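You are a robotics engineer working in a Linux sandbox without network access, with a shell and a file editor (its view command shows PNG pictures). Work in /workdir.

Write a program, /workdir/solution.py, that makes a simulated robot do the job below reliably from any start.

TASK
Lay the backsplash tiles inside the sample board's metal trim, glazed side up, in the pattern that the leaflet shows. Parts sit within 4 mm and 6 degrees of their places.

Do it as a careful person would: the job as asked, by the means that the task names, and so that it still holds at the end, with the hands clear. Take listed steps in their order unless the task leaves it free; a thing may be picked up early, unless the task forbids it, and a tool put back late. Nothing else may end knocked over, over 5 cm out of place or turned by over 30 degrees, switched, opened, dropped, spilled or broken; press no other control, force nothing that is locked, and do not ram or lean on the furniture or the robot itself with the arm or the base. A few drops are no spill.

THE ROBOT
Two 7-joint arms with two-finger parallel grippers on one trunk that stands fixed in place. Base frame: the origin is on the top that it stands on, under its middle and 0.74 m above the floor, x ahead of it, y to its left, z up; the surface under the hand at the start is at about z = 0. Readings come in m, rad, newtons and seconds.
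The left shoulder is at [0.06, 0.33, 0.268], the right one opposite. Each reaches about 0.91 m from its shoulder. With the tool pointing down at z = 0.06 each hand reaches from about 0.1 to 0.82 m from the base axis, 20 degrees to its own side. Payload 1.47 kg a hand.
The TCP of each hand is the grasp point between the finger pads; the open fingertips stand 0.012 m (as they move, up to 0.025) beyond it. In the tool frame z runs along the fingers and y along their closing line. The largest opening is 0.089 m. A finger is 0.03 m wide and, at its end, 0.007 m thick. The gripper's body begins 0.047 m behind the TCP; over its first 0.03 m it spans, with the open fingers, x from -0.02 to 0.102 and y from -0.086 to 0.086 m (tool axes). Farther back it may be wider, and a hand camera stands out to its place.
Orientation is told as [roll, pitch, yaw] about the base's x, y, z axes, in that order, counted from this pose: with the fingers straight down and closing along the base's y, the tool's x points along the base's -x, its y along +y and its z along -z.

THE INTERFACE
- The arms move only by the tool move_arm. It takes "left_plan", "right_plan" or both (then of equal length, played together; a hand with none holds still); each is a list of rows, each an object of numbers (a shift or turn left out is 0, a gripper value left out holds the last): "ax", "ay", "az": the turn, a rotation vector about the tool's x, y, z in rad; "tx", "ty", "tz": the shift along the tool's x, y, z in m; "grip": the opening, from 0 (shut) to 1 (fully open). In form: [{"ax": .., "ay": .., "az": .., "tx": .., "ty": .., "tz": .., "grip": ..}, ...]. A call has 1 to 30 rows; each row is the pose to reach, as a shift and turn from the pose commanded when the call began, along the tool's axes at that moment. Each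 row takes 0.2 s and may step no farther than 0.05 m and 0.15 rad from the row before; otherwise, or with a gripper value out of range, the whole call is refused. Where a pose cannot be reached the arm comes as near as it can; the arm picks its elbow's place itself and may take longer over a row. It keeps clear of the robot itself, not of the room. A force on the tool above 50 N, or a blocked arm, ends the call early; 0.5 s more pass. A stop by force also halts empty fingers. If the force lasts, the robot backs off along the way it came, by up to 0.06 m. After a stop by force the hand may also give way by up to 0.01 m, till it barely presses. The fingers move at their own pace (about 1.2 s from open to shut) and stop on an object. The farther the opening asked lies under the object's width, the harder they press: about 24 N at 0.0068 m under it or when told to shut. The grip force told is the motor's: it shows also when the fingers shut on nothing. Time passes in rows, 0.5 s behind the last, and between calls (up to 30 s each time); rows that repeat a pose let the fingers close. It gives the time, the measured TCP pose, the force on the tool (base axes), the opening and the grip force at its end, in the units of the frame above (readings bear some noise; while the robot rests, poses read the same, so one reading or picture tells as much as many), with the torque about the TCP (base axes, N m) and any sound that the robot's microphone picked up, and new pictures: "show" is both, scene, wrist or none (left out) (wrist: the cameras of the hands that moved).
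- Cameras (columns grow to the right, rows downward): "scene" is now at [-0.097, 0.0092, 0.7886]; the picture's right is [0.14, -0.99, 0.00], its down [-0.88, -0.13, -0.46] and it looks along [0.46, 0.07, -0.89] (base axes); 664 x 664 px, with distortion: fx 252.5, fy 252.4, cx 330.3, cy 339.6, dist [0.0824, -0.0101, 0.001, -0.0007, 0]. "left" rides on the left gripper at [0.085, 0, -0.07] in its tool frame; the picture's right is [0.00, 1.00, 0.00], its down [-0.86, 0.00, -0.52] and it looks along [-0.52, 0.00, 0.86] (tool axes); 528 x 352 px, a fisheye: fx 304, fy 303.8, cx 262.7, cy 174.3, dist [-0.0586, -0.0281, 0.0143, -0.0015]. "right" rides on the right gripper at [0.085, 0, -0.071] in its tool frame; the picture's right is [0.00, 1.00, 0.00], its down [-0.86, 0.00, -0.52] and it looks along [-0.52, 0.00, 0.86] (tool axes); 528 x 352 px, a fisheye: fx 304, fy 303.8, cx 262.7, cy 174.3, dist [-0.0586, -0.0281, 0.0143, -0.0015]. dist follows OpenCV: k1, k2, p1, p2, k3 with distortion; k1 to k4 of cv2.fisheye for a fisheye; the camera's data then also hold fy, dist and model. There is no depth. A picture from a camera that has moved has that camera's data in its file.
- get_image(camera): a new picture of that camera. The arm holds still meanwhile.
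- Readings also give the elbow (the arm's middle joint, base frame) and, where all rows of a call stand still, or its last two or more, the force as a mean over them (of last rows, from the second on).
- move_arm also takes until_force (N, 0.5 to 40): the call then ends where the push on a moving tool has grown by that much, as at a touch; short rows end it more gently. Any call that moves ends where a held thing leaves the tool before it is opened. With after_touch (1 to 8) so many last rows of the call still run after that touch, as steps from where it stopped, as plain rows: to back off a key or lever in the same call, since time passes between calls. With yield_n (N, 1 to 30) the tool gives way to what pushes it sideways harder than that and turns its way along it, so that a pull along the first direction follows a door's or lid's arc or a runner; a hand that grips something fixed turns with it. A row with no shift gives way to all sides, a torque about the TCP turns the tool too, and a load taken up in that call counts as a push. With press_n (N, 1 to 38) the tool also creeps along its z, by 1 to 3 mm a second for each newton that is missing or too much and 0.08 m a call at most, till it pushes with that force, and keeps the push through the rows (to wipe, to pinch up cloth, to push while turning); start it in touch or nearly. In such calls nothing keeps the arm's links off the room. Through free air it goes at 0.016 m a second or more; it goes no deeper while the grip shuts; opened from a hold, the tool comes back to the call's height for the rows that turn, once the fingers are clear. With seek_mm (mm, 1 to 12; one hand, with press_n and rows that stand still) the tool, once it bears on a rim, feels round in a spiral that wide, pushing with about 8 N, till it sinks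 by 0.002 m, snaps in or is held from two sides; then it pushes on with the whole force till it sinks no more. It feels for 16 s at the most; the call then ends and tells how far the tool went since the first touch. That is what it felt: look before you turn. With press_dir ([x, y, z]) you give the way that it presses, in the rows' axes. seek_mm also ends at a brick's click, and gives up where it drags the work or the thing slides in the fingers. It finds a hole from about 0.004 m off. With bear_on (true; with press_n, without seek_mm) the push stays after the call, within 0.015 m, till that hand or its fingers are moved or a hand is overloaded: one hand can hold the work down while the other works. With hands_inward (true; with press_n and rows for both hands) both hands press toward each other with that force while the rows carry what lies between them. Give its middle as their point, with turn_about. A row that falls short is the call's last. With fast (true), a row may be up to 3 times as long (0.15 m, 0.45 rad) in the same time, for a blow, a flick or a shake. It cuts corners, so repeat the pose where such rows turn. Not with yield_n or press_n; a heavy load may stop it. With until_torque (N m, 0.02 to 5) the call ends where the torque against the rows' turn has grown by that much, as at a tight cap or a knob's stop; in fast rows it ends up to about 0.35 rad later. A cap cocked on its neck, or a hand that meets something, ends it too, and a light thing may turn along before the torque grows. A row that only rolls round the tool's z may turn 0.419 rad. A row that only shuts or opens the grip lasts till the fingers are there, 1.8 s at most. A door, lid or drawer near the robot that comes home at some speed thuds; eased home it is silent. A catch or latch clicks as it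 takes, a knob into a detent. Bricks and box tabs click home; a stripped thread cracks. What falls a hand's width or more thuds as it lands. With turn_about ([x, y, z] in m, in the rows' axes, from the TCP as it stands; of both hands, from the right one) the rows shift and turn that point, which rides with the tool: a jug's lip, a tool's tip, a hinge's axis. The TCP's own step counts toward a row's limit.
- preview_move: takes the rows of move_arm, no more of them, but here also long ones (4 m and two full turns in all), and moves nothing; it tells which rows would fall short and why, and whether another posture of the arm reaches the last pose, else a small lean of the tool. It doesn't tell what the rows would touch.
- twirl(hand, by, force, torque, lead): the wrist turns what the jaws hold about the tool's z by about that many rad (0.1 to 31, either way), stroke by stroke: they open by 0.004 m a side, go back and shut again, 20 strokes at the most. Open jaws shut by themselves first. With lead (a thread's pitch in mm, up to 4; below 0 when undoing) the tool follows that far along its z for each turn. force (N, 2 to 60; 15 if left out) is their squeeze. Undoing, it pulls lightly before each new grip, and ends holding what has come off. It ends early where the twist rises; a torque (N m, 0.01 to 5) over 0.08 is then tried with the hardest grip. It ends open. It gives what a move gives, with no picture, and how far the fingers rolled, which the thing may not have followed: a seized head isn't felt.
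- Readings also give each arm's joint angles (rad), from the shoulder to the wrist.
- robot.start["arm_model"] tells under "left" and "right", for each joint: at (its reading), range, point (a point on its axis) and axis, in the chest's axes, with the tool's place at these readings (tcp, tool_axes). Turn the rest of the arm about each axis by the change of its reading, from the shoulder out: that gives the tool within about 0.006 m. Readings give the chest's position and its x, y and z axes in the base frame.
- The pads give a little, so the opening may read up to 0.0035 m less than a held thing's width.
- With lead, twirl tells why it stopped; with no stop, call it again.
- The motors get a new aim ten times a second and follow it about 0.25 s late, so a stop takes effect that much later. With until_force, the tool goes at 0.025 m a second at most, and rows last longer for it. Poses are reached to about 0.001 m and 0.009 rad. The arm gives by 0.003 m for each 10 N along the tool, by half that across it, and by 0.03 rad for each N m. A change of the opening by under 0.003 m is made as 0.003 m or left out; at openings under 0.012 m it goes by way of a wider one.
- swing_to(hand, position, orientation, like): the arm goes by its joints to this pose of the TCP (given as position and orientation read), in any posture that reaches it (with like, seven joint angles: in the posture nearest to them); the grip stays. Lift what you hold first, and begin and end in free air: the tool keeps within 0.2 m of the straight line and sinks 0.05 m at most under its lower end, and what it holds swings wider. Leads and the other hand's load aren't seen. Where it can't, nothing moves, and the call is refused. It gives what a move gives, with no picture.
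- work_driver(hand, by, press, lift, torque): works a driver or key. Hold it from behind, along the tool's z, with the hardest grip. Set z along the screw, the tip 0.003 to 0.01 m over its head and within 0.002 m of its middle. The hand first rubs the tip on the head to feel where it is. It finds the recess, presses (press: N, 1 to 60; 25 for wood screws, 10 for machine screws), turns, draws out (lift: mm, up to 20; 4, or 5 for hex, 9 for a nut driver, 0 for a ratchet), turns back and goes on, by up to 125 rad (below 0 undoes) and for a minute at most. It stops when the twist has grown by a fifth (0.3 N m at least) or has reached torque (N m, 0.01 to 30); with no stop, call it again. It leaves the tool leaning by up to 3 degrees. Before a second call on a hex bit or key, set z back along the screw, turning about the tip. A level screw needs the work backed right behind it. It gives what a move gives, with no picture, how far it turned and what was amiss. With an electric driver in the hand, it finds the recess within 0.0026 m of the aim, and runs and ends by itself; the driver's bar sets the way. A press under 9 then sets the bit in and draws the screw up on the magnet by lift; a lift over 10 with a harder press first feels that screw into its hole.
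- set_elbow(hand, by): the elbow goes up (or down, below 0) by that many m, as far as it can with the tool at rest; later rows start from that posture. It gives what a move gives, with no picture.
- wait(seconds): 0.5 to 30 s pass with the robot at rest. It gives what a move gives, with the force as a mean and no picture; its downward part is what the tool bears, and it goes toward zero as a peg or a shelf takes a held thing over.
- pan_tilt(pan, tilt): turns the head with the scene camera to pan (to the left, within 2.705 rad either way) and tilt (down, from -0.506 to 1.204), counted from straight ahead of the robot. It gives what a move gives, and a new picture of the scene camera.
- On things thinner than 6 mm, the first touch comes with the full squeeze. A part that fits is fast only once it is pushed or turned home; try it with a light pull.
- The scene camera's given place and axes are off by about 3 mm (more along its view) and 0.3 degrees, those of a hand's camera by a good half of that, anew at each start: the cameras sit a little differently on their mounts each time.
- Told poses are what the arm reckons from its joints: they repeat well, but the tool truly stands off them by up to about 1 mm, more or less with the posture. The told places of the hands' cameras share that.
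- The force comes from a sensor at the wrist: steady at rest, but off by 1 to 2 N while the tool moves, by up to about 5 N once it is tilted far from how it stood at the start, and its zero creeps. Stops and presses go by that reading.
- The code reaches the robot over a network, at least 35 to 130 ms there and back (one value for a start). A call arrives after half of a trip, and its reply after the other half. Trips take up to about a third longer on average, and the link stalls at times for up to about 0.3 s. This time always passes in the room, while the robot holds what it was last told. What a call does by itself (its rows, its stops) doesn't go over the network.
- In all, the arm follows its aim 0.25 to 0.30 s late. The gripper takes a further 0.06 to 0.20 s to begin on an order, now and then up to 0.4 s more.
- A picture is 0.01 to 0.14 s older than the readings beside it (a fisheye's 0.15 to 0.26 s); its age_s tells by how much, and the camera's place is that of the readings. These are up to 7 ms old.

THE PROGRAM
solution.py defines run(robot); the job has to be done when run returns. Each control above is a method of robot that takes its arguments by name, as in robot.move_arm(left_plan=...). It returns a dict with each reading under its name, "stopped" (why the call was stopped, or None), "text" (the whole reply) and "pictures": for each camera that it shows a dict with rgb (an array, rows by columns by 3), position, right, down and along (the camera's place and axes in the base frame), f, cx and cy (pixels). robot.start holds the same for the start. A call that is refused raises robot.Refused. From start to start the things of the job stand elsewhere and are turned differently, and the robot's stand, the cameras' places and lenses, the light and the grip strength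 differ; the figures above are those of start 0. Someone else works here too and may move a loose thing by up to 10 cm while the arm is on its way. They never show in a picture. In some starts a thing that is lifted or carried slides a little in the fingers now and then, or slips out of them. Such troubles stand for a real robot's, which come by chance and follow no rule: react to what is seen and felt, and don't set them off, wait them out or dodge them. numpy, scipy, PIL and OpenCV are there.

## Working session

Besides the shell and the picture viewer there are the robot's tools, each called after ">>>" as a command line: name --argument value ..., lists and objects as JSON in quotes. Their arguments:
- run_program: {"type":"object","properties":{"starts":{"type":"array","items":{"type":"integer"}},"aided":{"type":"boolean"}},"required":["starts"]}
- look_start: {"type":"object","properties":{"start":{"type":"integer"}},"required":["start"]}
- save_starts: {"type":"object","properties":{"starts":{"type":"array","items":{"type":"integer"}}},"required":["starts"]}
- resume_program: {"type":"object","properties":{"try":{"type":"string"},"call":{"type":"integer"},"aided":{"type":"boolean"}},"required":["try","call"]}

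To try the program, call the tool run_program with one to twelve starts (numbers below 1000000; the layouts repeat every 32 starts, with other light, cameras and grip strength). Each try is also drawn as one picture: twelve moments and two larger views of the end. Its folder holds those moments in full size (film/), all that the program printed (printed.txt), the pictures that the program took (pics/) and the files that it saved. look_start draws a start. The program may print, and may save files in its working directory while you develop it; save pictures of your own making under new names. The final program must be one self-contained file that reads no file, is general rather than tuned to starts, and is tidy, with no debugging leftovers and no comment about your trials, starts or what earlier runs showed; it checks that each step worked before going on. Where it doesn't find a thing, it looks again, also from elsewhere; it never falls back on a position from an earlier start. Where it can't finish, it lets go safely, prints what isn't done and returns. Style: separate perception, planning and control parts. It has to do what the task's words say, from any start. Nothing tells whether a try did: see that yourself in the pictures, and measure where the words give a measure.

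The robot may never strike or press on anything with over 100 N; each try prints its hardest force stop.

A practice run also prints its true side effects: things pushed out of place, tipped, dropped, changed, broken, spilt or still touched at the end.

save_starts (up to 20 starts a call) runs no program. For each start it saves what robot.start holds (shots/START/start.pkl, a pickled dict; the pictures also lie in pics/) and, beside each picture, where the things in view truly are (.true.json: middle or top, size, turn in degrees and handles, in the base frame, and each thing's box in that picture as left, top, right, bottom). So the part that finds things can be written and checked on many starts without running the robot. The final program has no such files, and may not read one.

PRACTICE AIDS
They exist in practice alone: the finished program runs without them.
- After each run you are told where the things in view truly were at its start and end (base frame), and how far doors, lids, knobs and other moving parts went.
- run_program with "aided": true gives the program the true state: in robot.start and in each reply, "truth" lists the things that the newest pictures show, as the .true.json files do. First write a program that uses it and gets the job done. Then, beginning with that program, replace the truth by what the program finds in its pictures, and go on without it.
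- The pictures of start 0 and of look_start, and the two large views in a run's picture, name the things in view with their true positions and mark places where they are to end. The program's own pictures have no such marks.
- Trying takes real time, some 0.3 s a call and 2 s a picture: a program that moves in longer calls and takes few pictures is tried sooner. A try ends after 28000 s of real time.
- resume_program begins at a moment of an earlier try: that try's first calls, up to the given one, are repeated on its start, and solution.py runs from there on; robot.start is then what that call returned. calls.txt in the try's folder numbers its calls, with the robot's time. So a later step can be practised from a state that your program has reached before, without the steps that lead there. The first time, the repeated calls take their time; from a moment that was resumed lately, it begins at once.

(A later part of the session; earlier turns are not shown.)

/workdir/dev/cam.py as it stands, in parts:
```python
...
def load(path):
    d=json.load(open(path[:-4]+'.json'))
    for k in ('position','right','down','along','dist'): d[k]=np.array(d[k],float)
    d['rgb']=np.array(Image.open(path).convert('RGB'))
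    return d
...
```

```bash
cd /workdir; cat dev/p4b_job.py
```

```text
# ----------------------------------------------------------------------------
# Control: the job
# ----------------------------------------------------------------------------


class CannotFinish(Exception):
    pass


class Job:
    STEPS_PER_SLOT = 16

    def __init__(self, robot):
        self.link = Link(robot)
        self.arms = {side: Arm(self.link, side) for side in ("left", "right")}
        self.chains = {side: arm.chain for side, arm in self.arms.items()}
        self.head_mount = np.eye(4)
        self.woods = {}
        self.boards = {}
        self.scene = None
        self.at_work = None

    # Moving about

    def travel(self, arm, goal, height=TRAVEL_HEIGHT, body=HAND, **options):
        """Takes a hand to a pose on a free path, and tells whether it got there."""
        legs = route(arm.chain, self.scene, arm.pose, goal, height, body)
        arm.raise_elbow()
        arrived = legs is not None and not arm.follow(legs, wall=self.scene.wall, **options)
        arm.raise_elbow()
        return arrived

    def park(self, arm):
        rest = rest_pose(arm.chain, self.scene)
        there = np.linalg.norm((arm.pose - rest)[:3, 3]) < 0.02
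        if not there and (self.scene is None or not self.travel(arm, rest, opening=FULL_OPENING)):
            arm.go(raised(arm.pose, 0.3), opening=FULL_OPENING)
            arm.swing(rest)
        elif arm.is_twisted:
            arm.swing(rest)

    def use(self, side):
        """The arm of this side with its elbow up, and with the other one out of its way."""
        for arm in self.arms.values():
            if arm.name != side or arm.is_twisted:
                self.park(arm)
        self.at_work = side
        self.arms[side].raise_elbow()
        return self.arms[side]

    # Looking

    def look(self, arm=None, masked=False):
        """A new view from a hand's camera, or from the head's."""
        camera = arm.name if arm else "scene"
        view = View(arm.picture(), arm.mount) if arm else View(self.link.picture(camera), self.head_mount)
        if arm:
            view.hide_fingers(arm.pose, arm.opening)
        if masked:
            self.mask(view)
        if camera not in self.woods:
            self.woods[camera] = wood_colour(view)
        view.wood = self.woods[camera]
        return view

    def mask(self, view):
        for arm in self.arms.values():
            view.hide_arm(arm.bones)
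        if self.scene:
            view.hide_leaflet(self.scene.leaflet)

    def peek(self, point, z=0.16, side=None):
        """A view of a point of the table from a hand's camera, or None if no hand gets there."""
        def nearness(name):
            return self.chains[name].polar(point)[0] - 0.2 * (name == self.at_work)

        for name in [side] if side else sorted(self.arms, key=nearness):
            arm = self.use(name)
            for pose in lookouts(arm.chain, self.scene, point, z):
                legs = route(arm.chain, self.scene, arm.pose, pose)
                if legs and arm.can_follow(legs, FULL_OPENING) and self.travel(arm, pose, opening=FULL_OPENING):
                    return self.look(arm, masked=True)
        return None

    def overview(self):
        """Views of the whole table, with both arms out of the way."""
        for arm in self.arms.values():
            self.park(arm)
        return [self.look(arm, masked=True) for arm in (None, *self.arms.values())]

    def find_fixtures(self, views):
        """Finds the board and the leaflet, if need be with the head turned another way."""
        board, leaflet = find_board(views[:1]), find_leaflet(views[0])
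        for pan, tilt in ((0.0, 1.0), (0.3, 1.15), (-0.3, 1.15)):
            if board is None or leaflet is None:
                self.link.call("pan_tilt", pan=pan, tilt=tilt)
                views[0] = self.look(masked=True)
                board = find_board(views) if board is None else board
                leaflet = find_leaflet(views[0]) if leaflet is None else leaflet
        if board is None or leaflet is None:
            raise CannotFinish("the board wasn't found" if board is None else "no leaflet with this plan was found")
        return board, leaflet

    def gauge_height(self, arm):
        """Touches the empty board, which tells by how much the arm misreads its height."""
        for spin in (1.6, 0.0, -1.6):
            touch = arm.chain.pose_over(self.scene.board[:3, 3], PLATE_TOP + tip_reach(0.0), spin)
            if strain(arm.chain, self.scene, touch, 0.005) is not None:
                if self.travel(arm, shifted(touch, (0, 0, 0.02)), opening=0.0) and self.feel(arm, touch):
                    error = lowest_fingertip(arm.pose, 0.0) - PLATE_TOP
                    arm.height_error[2] += error * (abs(error) < 0.005)
                return

    def calibrate(self, arm):
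        """Looks at the empty board from three sides, which tells where the hand's camera really sits."""
        self.gauge_height(arm)
        arm.mount = np.eye(4)
        views = []
        for z, spin in ((0.2, 1.6), (0.11, 0.0), (0.2, -1.6)):
            poses = [arm.chain.pose_over(self.scene.board[:3, 3], z + up, spin) for up in (0.0, 0.04, 0.08)]
            pose = next((pose for pose in poses if hand_room(self.scene, pose) > 0.025), None)
            if pose is not None and self.travel(arm, pose, opening=FULL_OPENING):
                views.append(self.look(arm))
        fit = calibrate_hand(views, self.scene.board) if len(views) > 1 else None
        if fit is None or fit.quality < 0.6:
            return False
        arm.mount = fit.mount
        self.scene.board = self.boards[arm.name] = levelled(fit.pose, 0.0)
        return True

    def survey(self):
        for _ in range(3):
            views = self.overview()
            board, leaflet = self.find_fixtures(views)
            self.scene = Scene(board, leaflet, find_table(views[0]), [chain.base for chain in self.chains.values()])
            if all(self.calibrate(self.use(side)) for side in self.arms):
                break
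        else:
            raise CannotFinish("the board couldn't be measured")
        self.park(self.arms[self.at_work])
        self.head_mount = self.head_mount @ calibrate_head(self.look(masked=True), self.scene.board)
        leaflet = find_leaflet(self.look())
        self.scene.leaflet = self.scene.leaflet if leaflet is None else leaflet
        self.note_tiles(self.overview(), dropped=False)

    def update_board(self, view, about, others=(), landmarks=False):
        """Measures the board, starting from where the working arm's readings had it. Tells whether it is there."""
        known = self.boards[self.at_work]
        board = refit_board(view, replace(self.scene, board=known), about, others, landmarks)
        if board is None:
            return False
        if np.abs(footprint(board, TRIM_INSIDE) - footprint(known, TRIM_INSIDE)).max() > 0.003:
            self.move_board(board)
        self.scene.board = board
        return True

    def move_board(self, board):
        motion = board @ inverse(self.boards[self.at_work])
        self.boards = {side: motion @ pose for side, pose in self.boards.items()}
        self.scene.board = board

    def view_of_board(self, about, z=0.17):
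        """A view of a point of the board from above. The board is looked for anew if it isn't there."""
        for _ in range(3):
            view = self.peek(apply(self.scene.board, (*about, 0)), z)
            if view and self.update_board(view, about):
                return view
            board = find_board(self.overview())
            if board is not None:
                self.move_board(max(board_yaws(board), key=lambda pose: pose[:2, 0] @ self.scene.board[:2, 0]))
        raise CannotFinish("the board isn't where it was, and wasn't found again")

    def missing(self):
        """How many tiles of each glaze are neither laid nor known to lie about."""
        counts = dict.fromkeys(GLAZES, 0)
        for index, slot in enumerate(PATTERN):
            counts[slot.kind] += index not in self.scene.laid
        for tile in self.scene.loose:
            counts[tile.glaze] -= 1
        return counts

    def note_tiles(self, views, dropped=True):
        """Adds the missing tiles that these views show to the loose ones. Dropped ones may lie in any way."""
        wanted = self.missing()
        kinds = [name for name, kind in (KINDS if dropped else GLAZES).items() if wanted[kind.glaze] > 0]
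        candidates = []
        for view in views:
            reach = 0.1 + view.origin[2] * (0.85 if view.fisheye else 2.0)
            middle = (view.origin + view.pose[:3, 2] * view.origin[2] * 0.7)[:2]
            low, high = np.maximum(middle - reach, self.scene.table[0]), np.minimum(middle + reach, self.scene.table[2])
            candidates += spot_tiles(view, kinds, box(*low, *high), self.scene, dropped)
        self.scene.loose += choose_tiles(candidates, wanted, self.scene.loose + self.scene.laid_tiles())

    def search(self, glaze, near=None):
        """Looks for a missing tile: near where it was, then over the whole table, then from more places."""
        count = self.missing()[glaze]
        places = [(0.3, 0.0), (0.2, 0.2), (0.2, -0.2), (0.45, 0.35), (0.45, -0.35), (0.15, 0.5), (0.15, -0.5),
                  (0.5, 0.0), (0.6, 0.5), (0.6, -0.5), (0.05, 0.15), (0.05, -0.15)]
        looks = [lambda: [self.peek(near, 0.2)]] * (near is not None) + [self.overview]
        for look in looks + [lambda place=place: [self.peek(np.array(place), 0.22)] for place in places]:
            self.note_tiles([view for view in look() if view])
            if self.missing()[glaze] < count:
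                return True
        self.scene.refuted.clear()
        return False

    def lose(self, tile, near):
        self.scene.loose.remove(tile)
        known = len(self.scene.loose)
        self.search(tile.glaze, near)
        for found in self.scene.loose[known:]:
            if found.kind == tile.kind:
                found.holds, found.drags = list(tile.holds), tile.drags

    def refute(self, tile):
        self.scene.refuted.append(tile)
        self.lose(tile, tile.pose[:3, 3])

    def review(self, point):
        """Looks whether the tiles around a point are still there, and whether missing ones have come."""
        view = self.peek(point, 0.2)
        if view:
            self.scene.loose = [tile for tile in self.scene.loose
                                if np.linalg.norm(tile.pose[:3, 3] - point) > 0.18 or self.update(view, tile)]
            self.note_tiles([view])

    def update(self, view, tile, shift=0.009, turn=0.12):
        """Measures a loose tile anew near where it is thought to be, and tells whether it is there."""
        found = locate_tile(view, tile.kind, tile.pose, self.scene.supports(tile), shift, turn)
        if not confirms(found, tile):
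            return False
        tile.pose = found.pose
        return True

    def update_or_search(self, view, tile, **reach):
        if view is None or not self.update(view, tile, **reach):
            self.refute(tile)
            return False
        return True

    # Handling a tile

    def is_holding(self, arm, tile):
        return abs(arm.opening - KINDS[tile.kind].width) < 0.004 and arm.reading("grasp_force") > 5

    def pick(self, arm, tile, grasp):
        """Grips a tile where it lies. Returns its pose in the tool's frame, or None."""
        planned, width = tile.pose, KINDS[tile.kind].width
        tile.holds.append(grasp.hold)
        if not self.travel(arm, look_pose(planned @ grasp.hold), opening=grasp.opening):
            return None
        view = self.look(arm)
        if not self.update_or_search(view, tile):
            return None
        for other in self.scene.loose:
            if other is not tile and gap_between(other.outline, tile.outline) < 0.04:
                self.update(view, other)
        grip = tile.pose @ grasp.hold
        room = finger_room(grip, grasp.opening, width, self.scene.solids(tile))
        if room < 0.001 or hand_room(self.scene, grip) < 0.002:
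            return None
        if arm.follow([[shifted(grip, (0, 0, 0.012))], [grip]], step=0.005, until_force=4):
            arm.go(look_pose(grip))
            self.review(tile.pose[:3, 3])
            return None
        arm.settle(grip, 0.0007, 2)
        arm.grip(0.0)
        if self.is_holding(arm, tile):
            error = apply(inverse(grip), arm.pose[:3, 3]) * (1, 0, 1)
            return inverse(grasp.hold @ frame(error))
        arm.grip(grasp.opening)
        arm.go(look_pose(grip))
        self.refute(tile)
        return None

    def bring(self, arm, tile, held, tool):
        """Lifts the gripped tile and takes the hand to a pose, or over it. Tells whether it came along."""
        height = carry_height(self.scene, tile, inverse(held))
        arm.go(raised(arm.pose, min(height, arm.pose[2, 3] + 0.014)), step=0.007)
        return self.is_holding(arm, tile) and self.travel(arm, raised(tool, height), height,
                                                          loaded_hand(tile.kind, held), step=0.03)

    def set_down(self, arm, tile, held, place):
        """Lowers the held tile onto the table, or onto whatever it meets first, and lets go."""
        arm.go(place @ inverse(held), step=0.005, until_force=3)
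        tile.pose = arm.pose @ held
        arm.grip(KINDS[tile.kind].width + 0.01)
        arm.go(raised(arm.pose, 0.13))
        tile.pose = resting_pose(tile.kind, tile.pose, self.scene.supports(tile))
        self.update_or_search(self.look(arm), tile)

    def measure_hold(self, arm, tile, held, slot):
        """Measures the held tile and the board in one picture. Returns the tile's pose in the tool's frame."""
        view = self.look(arm)
        pose = refit_held(view, tile.kind, arm.pose @ held)
        if pose is None or not self.update_board(view, PATTERN[slot][1:3], [Tile(tile.kind, pose)], landmarks=True):
            return None
        return inverse(arm.pose) @ pose

    def insert(self, arm, tile, held, slot):
        """Lowers the held tile into its slot. Returns its pose in the tool's frame, and whether it is in."""
        width = KINDS[tile.kind].width
        blocked = []
        for _ in range(6):
            measured = self.measure_hold(arm, tile, held, slot) if self.is_holding(arm, tile) else None
            if measured is None:
                break
            held = steadied(tile.kind, held, measured) if blocked else measured
            entry = self.scene.board @ entry_pose(self.scene, slot, blocked)
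            tool = release_pose(nearest_alike(tile.kind, entry, arm.pose @ held), held, width)
            lift = (tool @ held)[2, 3] - LAID_TOP
            if tilt_of(tool) > 0.15 or lift > TRIM_TOP - PLATE_TOP - 0.001:
                break
            over = shifted(tool, (0, 0, THICKNESS - lift + 0.003))
            if not arm.go(over, step=0.005, until_force=3):
                arm.settle(over)
                arm.go(tool, step=0.002, until_force=2.5)
                if arm.pose[2, 3] < tool[2, 3] + 0.0016:
                    return held, True
                blocked.append(inverse(self.scene.board) @ arm.pose @ held)
            arm.go(shifted(arm.pose, (0, 0, 0.012)), step=0.006)
        return held, False

    def seat(self, arm, tile, held, slot):
        """Slides the held tile to its place within the slot, lets go, and feels and looks how it lies."""
        width = KINDS[tile.kind].width
        measured = self.measure_hold(arm, tile, held, slot) if self.is_holding(arm, tile) else None
        held = held if measured is None else measured
        place = nearest_alike(tile.kind, self.scene.board @ seat_pose(slot), arm.pose @ held)
        arm.settle(release_pose(place, held, width))
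        tile.pose = levelled(arm.pose @ held, LAID_TOP)
        arm.grip(width + 0.008)
        touch = hand_pose((*arm.pose[:2, 3], LAID_TOP + tip_reach(0.0)), heading_and_lean(arm.pose)[0])
        arm.go(shifted(touch, (0, 0, 0.013)))
        arm.grip(0.0)
        lies_flat = self.feel(arm, touch) and arm.touches_laid_face
        arm.follow([[raised(touch, 0.125)]], step=0.025, opening=FULL_OPENING)
        self.take_stock(self.look(arm), tile, slot if lies_flat else None)

    def feel(self, arm, touch):
        """Lowers the shut fingertips, and tells whether they met something."""
        return bool(arm.go(shifted(touch, (0, 0, -0.007)), step=0.003, until_force=2.5))

    def carry(self, arm, step):
        tile = step.tile
        held = self.pick(arm, tile, step.grasp)
        if held is None:
            return
        if step.slot is None:
            self.put_away(arm, tile, held, [step.target])
            return
        source, inserted = tile.pose, False
        if self.bring(arm, tile, held, step.target @ inverse(held)):
            held, inserted = self.insert(arm, tile, held, step.slot)
        if inserted:
            self.seat(arm, tile, held, step.slot)
            return
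        still_held = self.is_holding(arm, tile)
        self.put_away(arm, tile, held, [source] if abs(source[2, 3] - THICKNESS) < 0.002 else [])
        if still_held:
            self.check_board()

    def put_away(self, arm, tile, held, places=()):
        """Sets the held tile on one of these places, or on any free one. If it has slipped out, it is looked for."""
        if self.is_holding(arm, tile):
            place = next((place for place in [*places, *free_places(self.scene, tile, arm.pose)]
                          if strain(arm.chain, self.scene, place @ inverse(held)) is not None),
                         levelled(arm.pose @ held, THICKNESS))
            self.bring(arm, tile, held, place @ inverse(held))
            if self.is_holding(arm, tile):
                self.set_down(arm, tile, held, place)
                return
        near = (arm.pose @ held)[:3, 3]
        arm.go(raised(arm.pose, TRAVEL_HEIGHT))
        self.lose(tile, near)

    def turn_over(self, arm, step):
        """Passes a tile that lies face down to the other hand, which sets it down glazed side up."""
        tile = step.tile
        held = self.pick(arm, tile, step.grasp)
        if held is None:
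            return
        offer = offer_pose(self.scene, arm.chain, held)
        if self.bring(arm, tile, held, upright(offer)):
            other = next(other for other in self.arms.values() if other is not arm)
            if not arm.go(offer) and self.take_over(other, arm, tile, held):
                held = inverse(other.pose) @ arm.pose @ held @ TO_OTHER_FACE
                tile.kind, tile.holds = tile.glaze, []
                self.back_out(arm)
                arm, self.at_work = other, other.name
            arm.go(upright(arm.pose))
        self.put_away(arm, tile, held)

    def take_over(self, taker, giver, tile, held):
        """Grips the tile that the other hand holds out, and tells whether that worked."""
        grip = giver.pose @ counter_grip(tile.kind, held)
        ready = grip @ flat(0, 0, -MEETING_DISTANCE)
        if self.travel(taker, upright(ready), opening=KINDS[tile.kind].width + 0.02):
            if not (taker.follow([[ready], [grip @ flat(0, 0, -0.025)]]) or taker.go(grip, step=0.005, until_force=5)):
                taker.settle(grip, 0.0007, 2)
                taker.grip(0.0)
                if self.is_holding(taker, tile):
                    return True
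            self.back_out(taker)
        return False

    def back_out(self, arm):
        """Opens a level hand, draws it away from the other one and parks it."""
        arm.grip(min(FULL_OPENING, arm.opening + 0.02))
        away = arm.pose @ flat(0, 0, -MEETING_DISTANCE)
        arm.follow([[away], [upright(away)]], step=0.02)
        self.park(arm)

    def topple(self, arm, step):
        """Tips a tile that stands on its edge over with the shut fingertips, and looks how it lies then."""
        tile, planned = step.tile, step.tile.outline
        there = self.update_or_search(self.peek(tile.pose[:3, 3], 0.14, arm.name), tile)
        if not there or np.abs(tile.outline - planned).max() > 0.005:
            return
        if self.travel(arm, shifted(step.touch, (0, 0, 0.02)), opening=0.0):
            if not arm.go(step.touch, step=0.005, until_force=4):
                arm.go(step.end, step=0.005, until_force=10)
            arm.go(shifted(arm.pose, (0, 0, 0.035)), step=0.015)
        self.refute(tile)

    def drag(self, arm, step):
        """Slides a tile with the shut fingertips pressed on its face."""
        tile, planned = step.tile, step.tile.pose
        tile.drags += 1
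        view = self.peek(planned[:3, 3], 0.14, arm.name) if step.slot is None else None
        if view and not self.update_or_search(view, tile):
            return
        touch = shifted(step.touch, (tile.pose - planned)[:3, 3])
        if not self.travel(arm, raised(touch, touch[2, 3] + 0.025), opening=0.0):
            return
        if not self.feel(arm, touch):
            arm.go(shifted(arm.pose, (0, 0, 0.035)), step=0.015)
            self.refute(tile)
            return
        goal = shifted(step.end, (touch - step.touch)[:3, 3])
        arm.rub(goal)
        if step.slot is not None and not arm.touches_laid_face:
            arm.feel_round()
        tile.pose = shifted(tile.pose, (*(step.shift + (arm.pose - goal)[:2, 3]), 0))
        lies_flat = arm.touches_laid_face
        arm.go(shifted(arm.pose, (0, 0, 0.035)), step=0.015)
        self.take_stock(self.peek(tile.pose[:3, 3], 0.14, arm.name), tile, step.slot if lies_flat else None)

    # Checking laid tiles

    def take_stock(self, view, tile, slot):
        """Looks at a tile that was let go. With a slot, it was felt to lie flat there and counts as laid."""
        if slot is None or view is None:
            self.update_or_search(view, tile, shift=0.012, turn=0.3)
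            return
        self.scene.loose.remove(tile)
        self.scene.laid[slot] = levelled(inverse(self.scene.board) @ tile.pose, LAID_TOP)
        self.update_board(view, PATTERN[slot][1:3])
        for other, pose in self.scene.laid.items():
            if other != slot and distance(pose, self.scene.laid[slot]) < 0.1:
                self.confirm(view, other, 0.0015)
        self.check_tile(view, slot)

    def confirm(self, view, slot, shift):
        """Measures a laid tile anew. Tells whether it is in its place, or None if it isn't seen."""
        pose = refit_laid(view, self.scene, slot, shift)
        if pose is not None and is_in_place(slot, pose):
            self.scene.laid[slot] = blend(self.scene.laid[slot], pose, 0.7)
        return None if pose is None else is_in_place(slot, pose)

    def feels_laid(self, tile):
        step = self.first_feasible(cheapest(touches(self.scene, self.chains, tile, np.zeros(2)), 9))
        if step is None:
            return False
        arm = self.arms[step.side]
        over = raised(step.touch, step.touch[2, 3] + 0.025)
        lies_flat = self.travel(arm, over, opening=0.0) and self.feel(arm, step.touch) and arm.touches_laid_face
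        arm.go(raised(arm.pose, over[2, 3]))
        return lies_flat

    def check_tile(self, view, slot):
        """A laid tile that isn't in its place, by this view, a second one or touch, counts as loose again."""
        if self.confirm(view, slot, 0.003):
            return
        verdict = self.confirm(self.view_of_board(PATTERN[slot][1:3], 0.14), slot, 0.006)
        tile = Tile(PATTERN[slot].kind, self.scene.board @ self.scene.laid[slot])
        if not (self.feels_laid(tile) if verdict is None else verdict):
            del self.scene.laid[slot]
            self.scene.loose.append(tile)
            self.update_or_search(self.peek(tile.pose[:3, 3], 0.14), tile)

    def check_board(self):
        for x, slots in ((-0.07, range(6)), (0.07, range(6, len(PATTERN)))):
            if x < 0 or any(slot in self.scene.laid for slot in slots):
                view = self.view_of_board((x, 0.0))
                for slot in self.scene.laid.keys() & slots:
                    self.check_tile(view, slot)

    # The job as a whole

    def first_feasible(self, steps):
        """The first of these steps that its arm can go through, with that arm made ready."""
        for step in steps:
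            arm = self.use(step.side)
            legs = whole_path(arm.chain, self.scene, arm.pose, step)
            if legs and arm.can_follow(legs, 0.0 if isinstance(step, (Drag, Toppling)) else step.grasp.opening):
                return step
        return None

    def fill(self, slot):
        glaze = PATTERN[slot].kind
        actions = {Carry: self.carry, Drag: self.drag, Toppling: self.topple, Turnover: self.turn_over}
        for _ in range(self.STEPS_PER_SLOT):
            if slot in self.scene.laid:
                return
            if not any(tile.glaze == glaze for tile in self.scene.loose) and not self.search(glaze):
                raise CannotFinish(f"no {glaze} tile was found")
            step = self.first_feasible(next_steps(self.scene, self.chains, slot, self.at_work))
            if step is None:
                self.scene.loose = []
                self.note_tiles(self.overview())
            else:
                actions[type(step)](self.arms[step.side], step)
        if slot not in self.scene.laid:
            raise CannotFinish(f"the {glaze} tile of step {slot + 1} couldn't be laid")

    def do(self):
        self.survey()
        for _ in range(4):
            for slot in range(len(PATTERN)):
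                self.fill(slot)
            self.check_board()
            if len(self.scene.laid) == len(PATTERN):
                return
        raise CannotFinish("the tiles didn't stay in their places")

    def withdraw(self):
        """Sets down whatever a hand still holds, and parks both arms."""
        for arm in self.arms.values():
            if arm.opening > 0.01 and arm.reading("grasp_force") > 5:
                arm.go(shifted(arm.pose, (0, 0, 0.03 - arm.pose[2, 3])), step=0.005, until_force=3)
                arm.grip(arm.opening + 0.01)
            self.park(arm)


def run(robot):
    job = Job(robot)
    try:
        job.do()
        print("All tiles are laid.")
    except Exception as trouble:
        laid = job.scene.laid if job.scene else {}
        left = ", ".join(f"{index + 1} ({slot.kind})" for index, slot in enumerate(PATTERN) if index not in laid)
        print(f"Not done: {trouble}. Tiles not laid: {left or 'none'}.")
    try:
        job.withdraw()
    except robot.Refused as trouble:
        print(f"Not done: the arms couldn't be parked: {trouble}")
```

```bash
cd /workdir; ls keep/r25 keep/r25/96 | head -40; cat dev/x_log.py; head -40 keep/r25/96/trace.txt | cut -c1-260
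```

```text
keep/r25:
100
101
102
103
104
105
106
109
119
96
98
99

keep/r25/96:
calls.txt
film
film.png
log.json
pics
printed.txt
solution.py
start.pkl
trace.txt


# ---- development log (not part of the final program)
import json as _json, time as _time, traceback as _tb
_LOG, _TXT = [], []
def _d(p): return 'None' if p is None else '(%.1f %.1f %.1f | %.2f t%.1f)'%(*(p[:3,3]*1000),np.degrees(yaw_of(p)),np.degrees(tilt_of(p)))
def _f(p): return 'None' if p is None else str((p[:3,3]*1000).round(1))+str(np.degrees(Rotation.from_matrix(p[:3,:3]).as_rotvec()).round(1))
def _say(*a): _TXT.append(' '.join(map(str,a)))
def _fmt(x):
    if isinstance(x,Tile): return f'{x.kind}{_d(x.pose)}q{x.quality:.2f}'
    if isinstance(x,np.ndarray): return _d(x) if x.shape==(4,4) else str(x.round(4))
    if isinstance(x,Arm): return x.name
    if isinstance(x,Carry): return f'Carry {x.side} {_fmt(x.tile)} hold{_d(x.grasp.hold)} o{x.grasp.opening:.3f} c{x.grasp.cost:.2f} to{_d(x.target)} slot {x.slot}'
    if isinstance(x,Toppling): return f'Toppling {x.side} {_fmt(x.tile)} from{_d(x.touch)} to{_d(x.end)}'
    if isinstance(x,Turnover): return f'Turnover {x.side} {_fmt(x.tile)} hold{_d(x.grasp.hold)}'
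    if isinstance(x,Drag): return f'Drag {x.side} {_fmt(x.tile)} touch{_d(x.touch)} by {x.shift.round(4)}'
    if isinstance(x,Fit): return f'Fit{_d(x.pose)} mount {_f(x.mount)} q{x.quality:.2f}'
    if isinstance(x,(View,Scene)): return '.'
    if isinstance(x,(list,tuple)): return '['+', '.join(map(_fmt,x))+']' if not (x and isinstance(x[0],Solid)) else '.'
    return str(x)
_depth=[0]
def _trace(owner,name,args=True):
    f=owner[name] if isinstance(owner,dict) else getattr(owner,name)
    def g(*a,**k):
        shown=' '.join(_fmt(x) for x in a if not isinstance(x,Job)) if args else ''
        if not isinstance(owner,dict): _say(' '*_depth[0]+name,shown)
        _depth[0]+=1
        try: r=f(*a,**k)
        finally: _depth[0]-=1
        if isinstance(owner,dict): _say(' '*_depth[0]+name,shown,'->',_fmt(r))
        elif r is not None: _say(' '*_depth[0]+'->',_fmt(r))
        return r
    if isinstance(owner,dict): owner[name]=g
    else: setattr(owner,name,g)
for _n in 'fill carry drag pick insert seat set_down put_away turn_over topple take_over review refute lose search peek check_board move_board calibrate gauge_height feels_laid'.split(): _trace(Job,_n)
for _n in 'calibrate_hand find_board find_leaflet find_table choose_tiles refit_board'.split(): _trace(globals(),_n,False)
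for _n in ('refit_held',): _trace(globals(),_n)
_ep=entry_pose
def entry_pose(sc,slot,bl):
    r=_ep(sc,slot,bl);_say(' '*_depth[0]+'entry',((r-slot_pose(PATTERN[slot]))[:2,3]*1000).round(1),'after',[((b-slot_pose(PATTERN[slot]))[:3,3]*1000).round(1) for b in bl[-1:]]);return r
_rl=refit_laid
def _o(slot,p): return 'None' if p is None else '%.1f,%.1f,%.1f'%(*((p-slot_pose(PATTERN[slot]))[:2,3]*1000),np.degrees(wrap(yaw_of(p)-PATTERN[slot].yaw,np.pi/2)))
def refit_laid(v,sc,slot,sh):
    r=_rl(v,sc,slot,sh);_say(' '*_depth[0]+('laid' if sh>0.002 else 'neighbour'),slot,_o(slot,sc.laid[slot]),'->',_o(slot,r));return r
_update=Job.update
def _upd(self,view,tile,*a,**k):
    b=tile.pose; f=locate_tile(view,tile.kind,tile.pose,self.scene.supports(tile),*(a or (k.get('shift',0.009),k.get('turn',0.12))))
    ok=confirms(f,tile)
    if ok: tile.pose=f.pose
    _say(' '*_depth[0]+'update',tile.kind,_d(b),'->',_fmt(f),'on board',_d(inverse(self.scene.board)@f.pose) if outside_by(footprint(self.scene.board,TRIM_INSIDE),f.pose[:2,3])<0 else '');return ok
Job.update=_upd
_settle=Arm.settle
def _st(self,pose,*a,**k):
    n=len(_LOG);e=inverse(pose)@self.pose;_settle(self,pose,*a,**k);_say(' '*_depth[0]+'settle',len(_LOG)-n,_f(e),'->',_f(inverse(pose)@self.pose))
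Arm.settle=_st
_call=Link.call
def _lcall(self,name,**k):
    _q=self.readings.get(k.get('hand','')+'_joint angles');_t=self.readings['time_s']
    try: r=_call(self,name,**k)
    except self.robot.Refused as e:
        _LOG.append({'name':name,'refused':str(e)});_say(' '*_depth[0]+f'#{len(_LOG)} REFUSED',name,e);raise
    _LOG.append({'name':name,'args':k,'reply':{a:b for a,b in r.items() if a not in('pictures',)}})
    if name=='preview_move' and 'every row is in reach' not in r['text']: _say(' '*_depth[0]+f'#{len(_LOG)} preview:',r['text'][:300])
    if name in('set_elbow','swing_to'): _say(' '*_depth[0]+f'#{len(_LOG)}',name,k['hand'],_q,'->',r[k['hand']+'_joint angles'],'%.1fs'%(r['time_s']-_t),r['text'][:60].replace('\n',' '))
    if name=='get_image': _say(' '*_depth[0]+f'#{len(_LOG)} picture',k['camera'],'t',self.readings['time_s'])
    if r.get('stopped') or 'press_n' in k or 'sound' in str(r.keys()):
        h='left' if 'left_plan' in k else 'right'
        _say(' '*_depth[0]+f'#{len(_LOG)} stop:',r.get('stopped'),r.get(h+'_position'),'F',r.get(h+'_wrist_force'),'T',r.get(h+'_wrist_torque'),'w',r.get(h+'_grip_width'),[ (a,b) for a,b in r.items() if 'sound' in a])
    return r
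Link.call=_lcall
_do0=Job.do
def _do1(self):
    try: _do0(self)
    except CannotFinish: raise
    except Exception: print(_tb.format_exc()[-900:]);raise
Job.do=_do1
_run=run
def run(robot):
    np.set_printoptions(suppress=True,linewidth=200)
    try: _run(robot)
    except Exception: print(_tb.format_exc()[-900:])
    finally:
        open('trace.txt','w').write('\n'.join(_TXT)+'\n');_json.dump(_LOG,open('log.json','w'),default=lambda o:np.asarray(o).tolist())
        import pickle as _p; _p.dump(robot.start,open('start.pkl','wb'))
    c=lambda w:sum(l.strip().startswith(w) for l in _TXT)
    print({w:c(w) for w in('carry','drag','turn_over','topple','set_down','lose','review','check_board','feels_laid')},'blocked',sum('after [a' in l for l in _TXT),'stops',sum('stop:' in l for l in _TXT))
#2 swing_to left [-1.312, -0.312, 0.883, 2.025, 0.248, 1.326, 2.625] -> [-0.393, -0.613, -0.009, 2.295, 0.0, 1.457, 0.0] 3.7s time_s: 4.7 left_position: [0.3362, 0.4472, 0.3304] left_ori
#4 swing_to right [0.473, 0.073, 0.176, 1.688, -0.016, 1.379, -2.492] -> [-0.408, -0.609, 0.002, 2.292, 0.005, 1.461, -0.009] 3.6s time_s: 9.3 left_position: [0.3364, 0.4472, 0.3304] left_ori
#5 picture scene t 9.3
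#6 picture left t 9.3
#7 picture right t 9.3
find_board  -> (278.5 39.5 0.0 | 178.14 t0.0)
find_leaflet  -> (575.7 67.0 -0.0 | -89.83 t0.0)
find_table  -> [[-0.06  -0.515]
 [ 0.78  -0.515]
 [ 0.78   0.71 ]
 [-0.06   0.71 ]]
calibrate left
 gauge_height left
  #10 stop: stopped in row 9 (left hand): the force on the tool changed by as much as was asked; the commanded pose now lies on the row's line, as far along as the tool got [0.2787, 0.0391, 0.0447] F [-0.2, 0.4, -0.1] T [-0.07, -0.03, 0.0] w 0.0 []
 #12 set_elbow left [-0.089, -0.564, 0.915, 2.436, 0.485, 1.122, 1.196] -> [0.405, -0.377, 0.489, 2.456, 0.199, 1.03, 1.436] 1.3s time_s: 21.1 left_position: [0.2772, 0.0404, 0.2001] left_or
 #13 picture left t 21.1
 #15 picture left t 24.4
 #17 picture left t 27.8
 calibrate_hand  -> Fit(275.2 41.9 0.0 | 178.28 t0.0) mount [0.1 0.4 1.7][ 0.1  0.  -0. ] q0.72
-> True
calibrate right
 gauge_height right
  #20 stop: stopped in row 10 (right hand): the force on the tool passed its limit at 50 N (the readings are from after the stop); the commanded pose is now the measured one [0.2758, 0.0426, 0.0445] F [-0.7, -0.2, 2.3] T [0.02, -0.15, 0.0] w 0.0 []
 #22 picture right t 46.0
 #24 picture right t 49.4
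 #26 picture right t 52.7
 calibrate_hand  -> Fit(276.1 41.0 -0.0 | 178.56 t0.0) mount [ 0.9  0.1 -0.6][-0.1  0.   0. ] q0.81
-> True
#28 set_elbow right [0.239, -0.763, -0.55, 2.265, -0.377, 1.566, 0.424] -> [-0.325, -0.623, -0.19, 2.285, -0.117, 1.471, 0.129] 1.4s time_s: 59.5 left_position: [0.3075, 0.4987, 0.3318] left_or
#29 picture scene t 59.5
#30 picture scene t 59.5
find_leaflet  -> (572.6 71.2 -0.0 | -89.63 t0.0)
#31 picture scene t 59.5
#32 picture left t 59.5
#33 picture right t 59.5
choose_tiles  -> [white(480.1 -166.2 12.0 | 26.25 t0.0)q0.98, white(407.5 294.7 12.0 | 128.73 t0.0)q0.98, liner(438.4 555.3 12.0 | 44.07 t0.0)q0.96, flower(515.9 339.5 12.0 | 87.51 t0.0)q0.94, yellow(445.2 -332.4 12.0 | -35.76 t0.0)q0.93, white(243.2 -226.6 12
fill 0
 carry right Carry right green(376.2 -183.7 12.0 | -20.19 t0.0)q0.88 hold(0.0 -16.0 18.6 | -90.00 t0.0) o0.063 c0.00 to(401.7 63.2 32.0 | 178.56 t0.0) slot 0
  pick right green(376.2 -183.7 12.0 | -20.19 t0.0)q0.88 [(0.0 -16.0 18.6 | -90.00 t0.0), 0.063, 0.0]
   #36 picture right t 69.4
```

```bash
cd /workdir; head -24 keep/r25/100/trace.txt | cut -c1-260; cat dev/x_drop.py
```

```text
#2 swing_to left [1.07, -0.449, -0.417, 2.201, -0.18, 1.358, -2.412] -> [-0.38, -0.613, -0.012, 2.293, -0.01, 1.461, 0.012] 3.5s time_s: 4.5 left_position: [0.3358, 0.4465, 0.3305] left_ori
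#4 swing_to right [1.297, -0.728, -0.766, 2.251, -0.483, 1.47, -2.419] -> [-0.387, -0.607, -0.01, 2.292, -0.005, 1.459, 0.007] 3.4s time_s: 8.8 left_position: [0.336, 0.4464, 0.3305] left_orie
#5 picture scene t 8.8
#6 picture left t 8.8
#7 picture right t 8.8
find_board  -> (354.6 -70.9 0.0 | 171.68 t0.0)
find_leaflet  -> (581.9 -41.5 0.0 | -93.48 t0.0)
find_table  -> [[-0.06  -0.615]
 [ 0.78  -0.615]
 [ 0.78   0.615]
 [-0.06   0.615]]
calibrate left
 gauge_height left
  #10 set_elbow left [0.14, 0.485, 0.833, 2.1, -0.52, 0.77, 1.962] -> [0.527, 0.363, 0.419, 2.117, -0.227, 0.7, 1.759] 1.2s time_s: 16.6 left_position: [0.357, -0.0713, 0.0657] left_or
  #11 stop: stopped in row 10 (left hand): the force on the tool passed its limit at 50 N (the readings are from after the stop); the commanded pose is now the measured one [0.3542, -0.0714, 0.0443] F [-0.3, 0.5, 1.1] T [0.02, 0.01, -0.01] w 0.0 []
 #13 picture left t 21.0
 #15 picture left t 24.2
 #17 picture left t 27.4
 calibrate_hand  -> Fit(350.9 -68.7 -0.1 | 171.87 t0.0) mount [ 0.7  1.4 -1.8][0.1 0.3 0.1] q0.82
-> True
calibrate right
 gauge_height right
  #20 stop: stopped in row 9 (right hand): the force on the tool changed by as much as was asked; the commanded pose now lies on the row's line, as far along as the tool got [0.3514, -0.0685, 0.0447] F [-0.1, -0.2, 0.4] T [-0.01, 0.03, 0.0] w 0.0 []
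 #22 picture right t 44.9


# ---- development only: drops tiles on purpose, to exercise the recovery
_bring=Job.bring
_D={'rng':None,'done':set(),'n':0}
def _bring2(self,arm,tile,held,tool):
    if _D['rng'] is None:
        _D['rng']=np.random.default_rng(int(abs(self.scene.board[0,3])*1e7)+7)
        _D['when']=set(_D['rng'].choice(11,5,replace=False).tolist())
    rng=_D['rng'];k=len(self.scene.laid)
    over_board=outside_by(footprint(self.scene.board,TRIM_INSIDE),(tool@held)[:2,3])<0
    if k not in _D['when'] or k in _D['done'] or not over_board: return _bring(self,arm,tile,held,tool)
    _D['done'].add(k)
    height=carry_height(self.scene,tile,inverse(held));body=loaded_hand(tile.kind,held)
    for _ in range(200):
        u=rng.random()
        if u<0.45: p=apply(self.scene.board,(*rng.uniform((-0.2,-0.13),(0.2,0.12)),0))
        elif u<0.6 and len(self.scene.loose)>1: p=rng.choice([t for t in self.scene.loose if t is not tile]).pose[:3,3]+rng.normal(0,0.025,3)
        else:
            s=rng.uniform(0.5,1.0);p=arm.pose[:3,3]*(1-s)+tool[:3,3]*s
        way=tool[:2,3]-arm.pose[:2,3];way=np.append(way/np.linalg.norm(way),0)
        end=hand_pose((*p[:2],height),heading_and_lean(tool)[0]+rng.normal(0,0.6));a,b=shifted(end,-0.03*way),shifted(end,0.03*way)
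        if all(strain(arm.chain,self.scene,x,0.01) is not None and hand_room(self.scene,x,body)>0.02 for x in(a,b)): break
    else: return _bring(self,arm,tile,held,tool)
    if not _bring(self,arm,tile,held,a): return False
    _say(' '*_depth[0]+'DROP',tile.kind,_d(end@held));_D['n']+=1
    arm.follow([[b]],step=0.03,opening=KINDS[tile.kind].width+0.008)
    arm.grip(0.0)
    return False
Job.bring=_bring2
```

```bash
cd /workdir; cat > dev/t43.py <<'E'
import json,sys,glob,numpy as np
for d in sorted(glob.glob(f'keep/{sys.argv[1]}/*/log.json')):
    L=json.load(open(d));out=[]
    t=0
    for i,c in enumerate(L):
        r=c.get('reply',{})
        if c['name']=='move_arm' and r.get('stopped') and (i<30 or '50 N' in r['stopped']):
            h='left' if 'left_plan' in c['args'] else 'right'
            rows=c['args'][h+'_plan']
            print(d.split('/')[2],i+1,h,len(rows),'tz',[round(x['tz']*1000,1) for x in rows][-4:],r['stopped'][11:18],'50N' if '50 N' in r['stopped'] else '',r[h+'_position'],r[h+'_wrist_force'],'dt %.2f'%(r['time_s']-t))
        t=r.get('time_s',t)
E
python3 dev/t43.py r25; python3 - <<'E'
import json
L=json.load(open('/workdir/keep/r25/96/log.json'))
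print(L[19]['reply']['text'][:1500])
E
grep -h -i "force" keep/r25/*/printed.txt | head
```

```text
100 11 left 10 tz [19.8, 22.6, 25.5, 28.3] row 10  50N [0.3542, -0.0714, 0.0443] [-0.3, 0.5, 1.1] dt 2.40
100 20 right 10 tz [19.1, 21.8, 24.6, 27.3] row 9 (  [0.3514, -0.0685, 0.0447] [-0.1, -0.2, 0.4] dt 2.50
101 10 left 10 tz [19.0, 21.7, 24.4, 27.1] row 9 (  [0.2994, 0.0561, 0.0442] [0.4, 0.2, 1.4] dt 2.50
101 20 right 9 tz [17.8, 20.8, 23.7, 26.7] row 9 (  [0.2961, 0.0521, 0.0445] [0.2, -0.2, 0.6] dt 2.30
102 11 left 10 tz [19.0, 21.7, 24.4, 27.1] row 10   [0.2734, 0.1181, 0.0444] [0.1, 0.2, 1.1] dt 2.60
102 21 right 9 tz [17.9, 20.8, 23.8, 26.8] row 9 (  [0.2731, 0.1241, 0.0444] [-0.1, 0.1, 0.4] dt 2.30
103 10 left 10 tz [19.9, 22.8, 25.6, 28.5] row 10   [0.3324, 0.0041, 0.0444] [0.1, -0.1, 0.3] dt 2.60
103 20 right 10 tz [19.7, 22.5, 25.3, 28.1] row 10   [0.3305, 0.0022, 0.0435] [-0.4, -0.3, 0.7] dt 2.50
104 29 left 10 tz [19.3, 22.0, 24.8, 27.5] row 9 (  [0.2971, -0.0482, 0.0453] [0.0, 0.5, 1.1] dt 2.50
105 10 left 9 tz [17.6, 20.5, 23.5, 26.4] row 9 (  [0.3632, -0.002, 0.0446] [-0.1, 0.4, 0.1] dt 2.40
105 21 right 9 tz [17.7, 20.6, 23.6, 26.5] row 9 (  [0.3558, 0.0, 0.0443] [0.7, 0.2, 0.4] dt 2.30
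106 10 left 9 tz [17.9, 20.8, 23.8, 26.8] row 9 (  [0.3695, 0.1118, 0.0446] [-0.5, 0.5, 1.3] dt 2.40
106 20 right 9 tz [17.7, 20.7, 23.6, 26.6] row 9 (  [0.3737, 0.1137, 0.0443] [0.0, -0.3, 0.8] dt 2.40
109 13 left 9 tz [17.4, 20.3, 23.2, 26.1] row 9 (  [0.3774, -0.0621, 0.0443] [-0.4, 0.2, 0.4] dt 2.30
109 28 right 9 tz [17.5, 20.4, 23.3, 26.2] row 9 (  [0.3744, -0.0619, 0.0437] [-0.2, 0.5, 0.3] dt 2.30
119 15 left 9 tz [17.2, 20.1, 22.9, 25.8] row 9 (  [0.3582, -0.105, 0.0442] [-0.2, 0.1, 0.6] dt 2.40
119 26 right 9 tz [17.7, 20.7, 23.6, 26.6] row 9 (  [0.3557, -0.0987, 0.0422] [0.4, 0.0, 0.5] dt 2.50
96 10 left 9 tz [17.1, 19.9, 22.7, 25.6] row 9 (  [0.2787, 0.0391, 0.0447] [-0.2, 0.4, -0.1] dt 2.30
96 20 right 10 tz [19.0, 21.7, 24.4, 27.1] row 10  50N [0.2758, 0.0426, 0.0445] [-0.7, -0.2, 2.3] dt 2.40
98 10 left 9 tz [17.7, 20.6, 23.6, 26.5] row 9 (  [0.3309, 0.1092, 0.0445] [0.1, 0.1, 0.0] dt 2.40
98 20 right 10 tz [19.3, 22.1, 24.8, 27.6] row 10   [0.3298, 0.1078, 0.0437] [0.0, -0.3, 0.8] dt 2.70
99 10 left 9 tz [17.1, 20.0, 22.8, 25.7] row 9 (  [0.3577, 0.0002, 0.0446] [-0.2, 0.2, 0.5] dt 2.40
99 22 right 9 tz [17.9, 20.8, 23.8, 26.8] row 9 (  [0.3542, 0.001, 0.0443] [0.1, -0.1, 0.9] dt 2.30
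time_s: 44.0
left_position: [0.3075, 0.4987, 0.3319]
left_orientation: [-0.007, -0.001, -2.541]
left_wrist_force: [-0.6, 0.2, 0.1]
left_wrist_torque: [-0.03, -0.08, -0.01]
left_grip_width: 0.0883
left_grasp_force: 0.1
left_joint angles: [-0.38, -0.62, -0.152, 2.286, -0.094, 1.471, 0.106]
left_elbow: [-0.0618, 0.29, 0.537]
right_position: [0.2758, 0.0426, 0.0445]
right_orientation: [0.0, 0.0, -0.497]
right_wrist_force: [-0.7, -0.2, 2.3]
right_wrist_torque: [0.02, -0.15, 0.0]
right_grip_width: 0.0
right_grasp_force: 0.1
right_joint angles: [0.721, 0.216, 0.318, 2.391, -0.129, 0.55, -1.504]
right_elbow: [0.1329, -0.2439, 0.5429]
right joints allow a turn about the tool's z of: [4.712, -2.269]
chest position: [0.0001, 0.0, 0.268]
chest axes: [[1.0, 0.0, 0.0], [0.0, 1.0, 0.0], [0.0, 0.0, 1.0]]
head pan, tilt: [0.171, 1.087]
stops so far: 1, the hardest at 50 N
stopped in row 10 (right hand): the force on the tool passed its limit at 50 N (the readings are from after the stop); the commanded pose is now the measured one
```

```bash
cd /workdir; for r in r18 r19 r20 r23 r24 r25; do echo $r $(cat keep/$r/*/trace.txt | grep -c "stop: stopped") $(cat keep/$r/*/trace.txt | grep -c "50 N"); done; grep -B3 "50 N" keep/r{18,19,20,23,24}/*/trace.txt | cut -c1-220 | head -50
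```

```text
r18 106 0
r19 167 0
r20 174 0
r23 175 0
r24 186 0
r25 206 2
```

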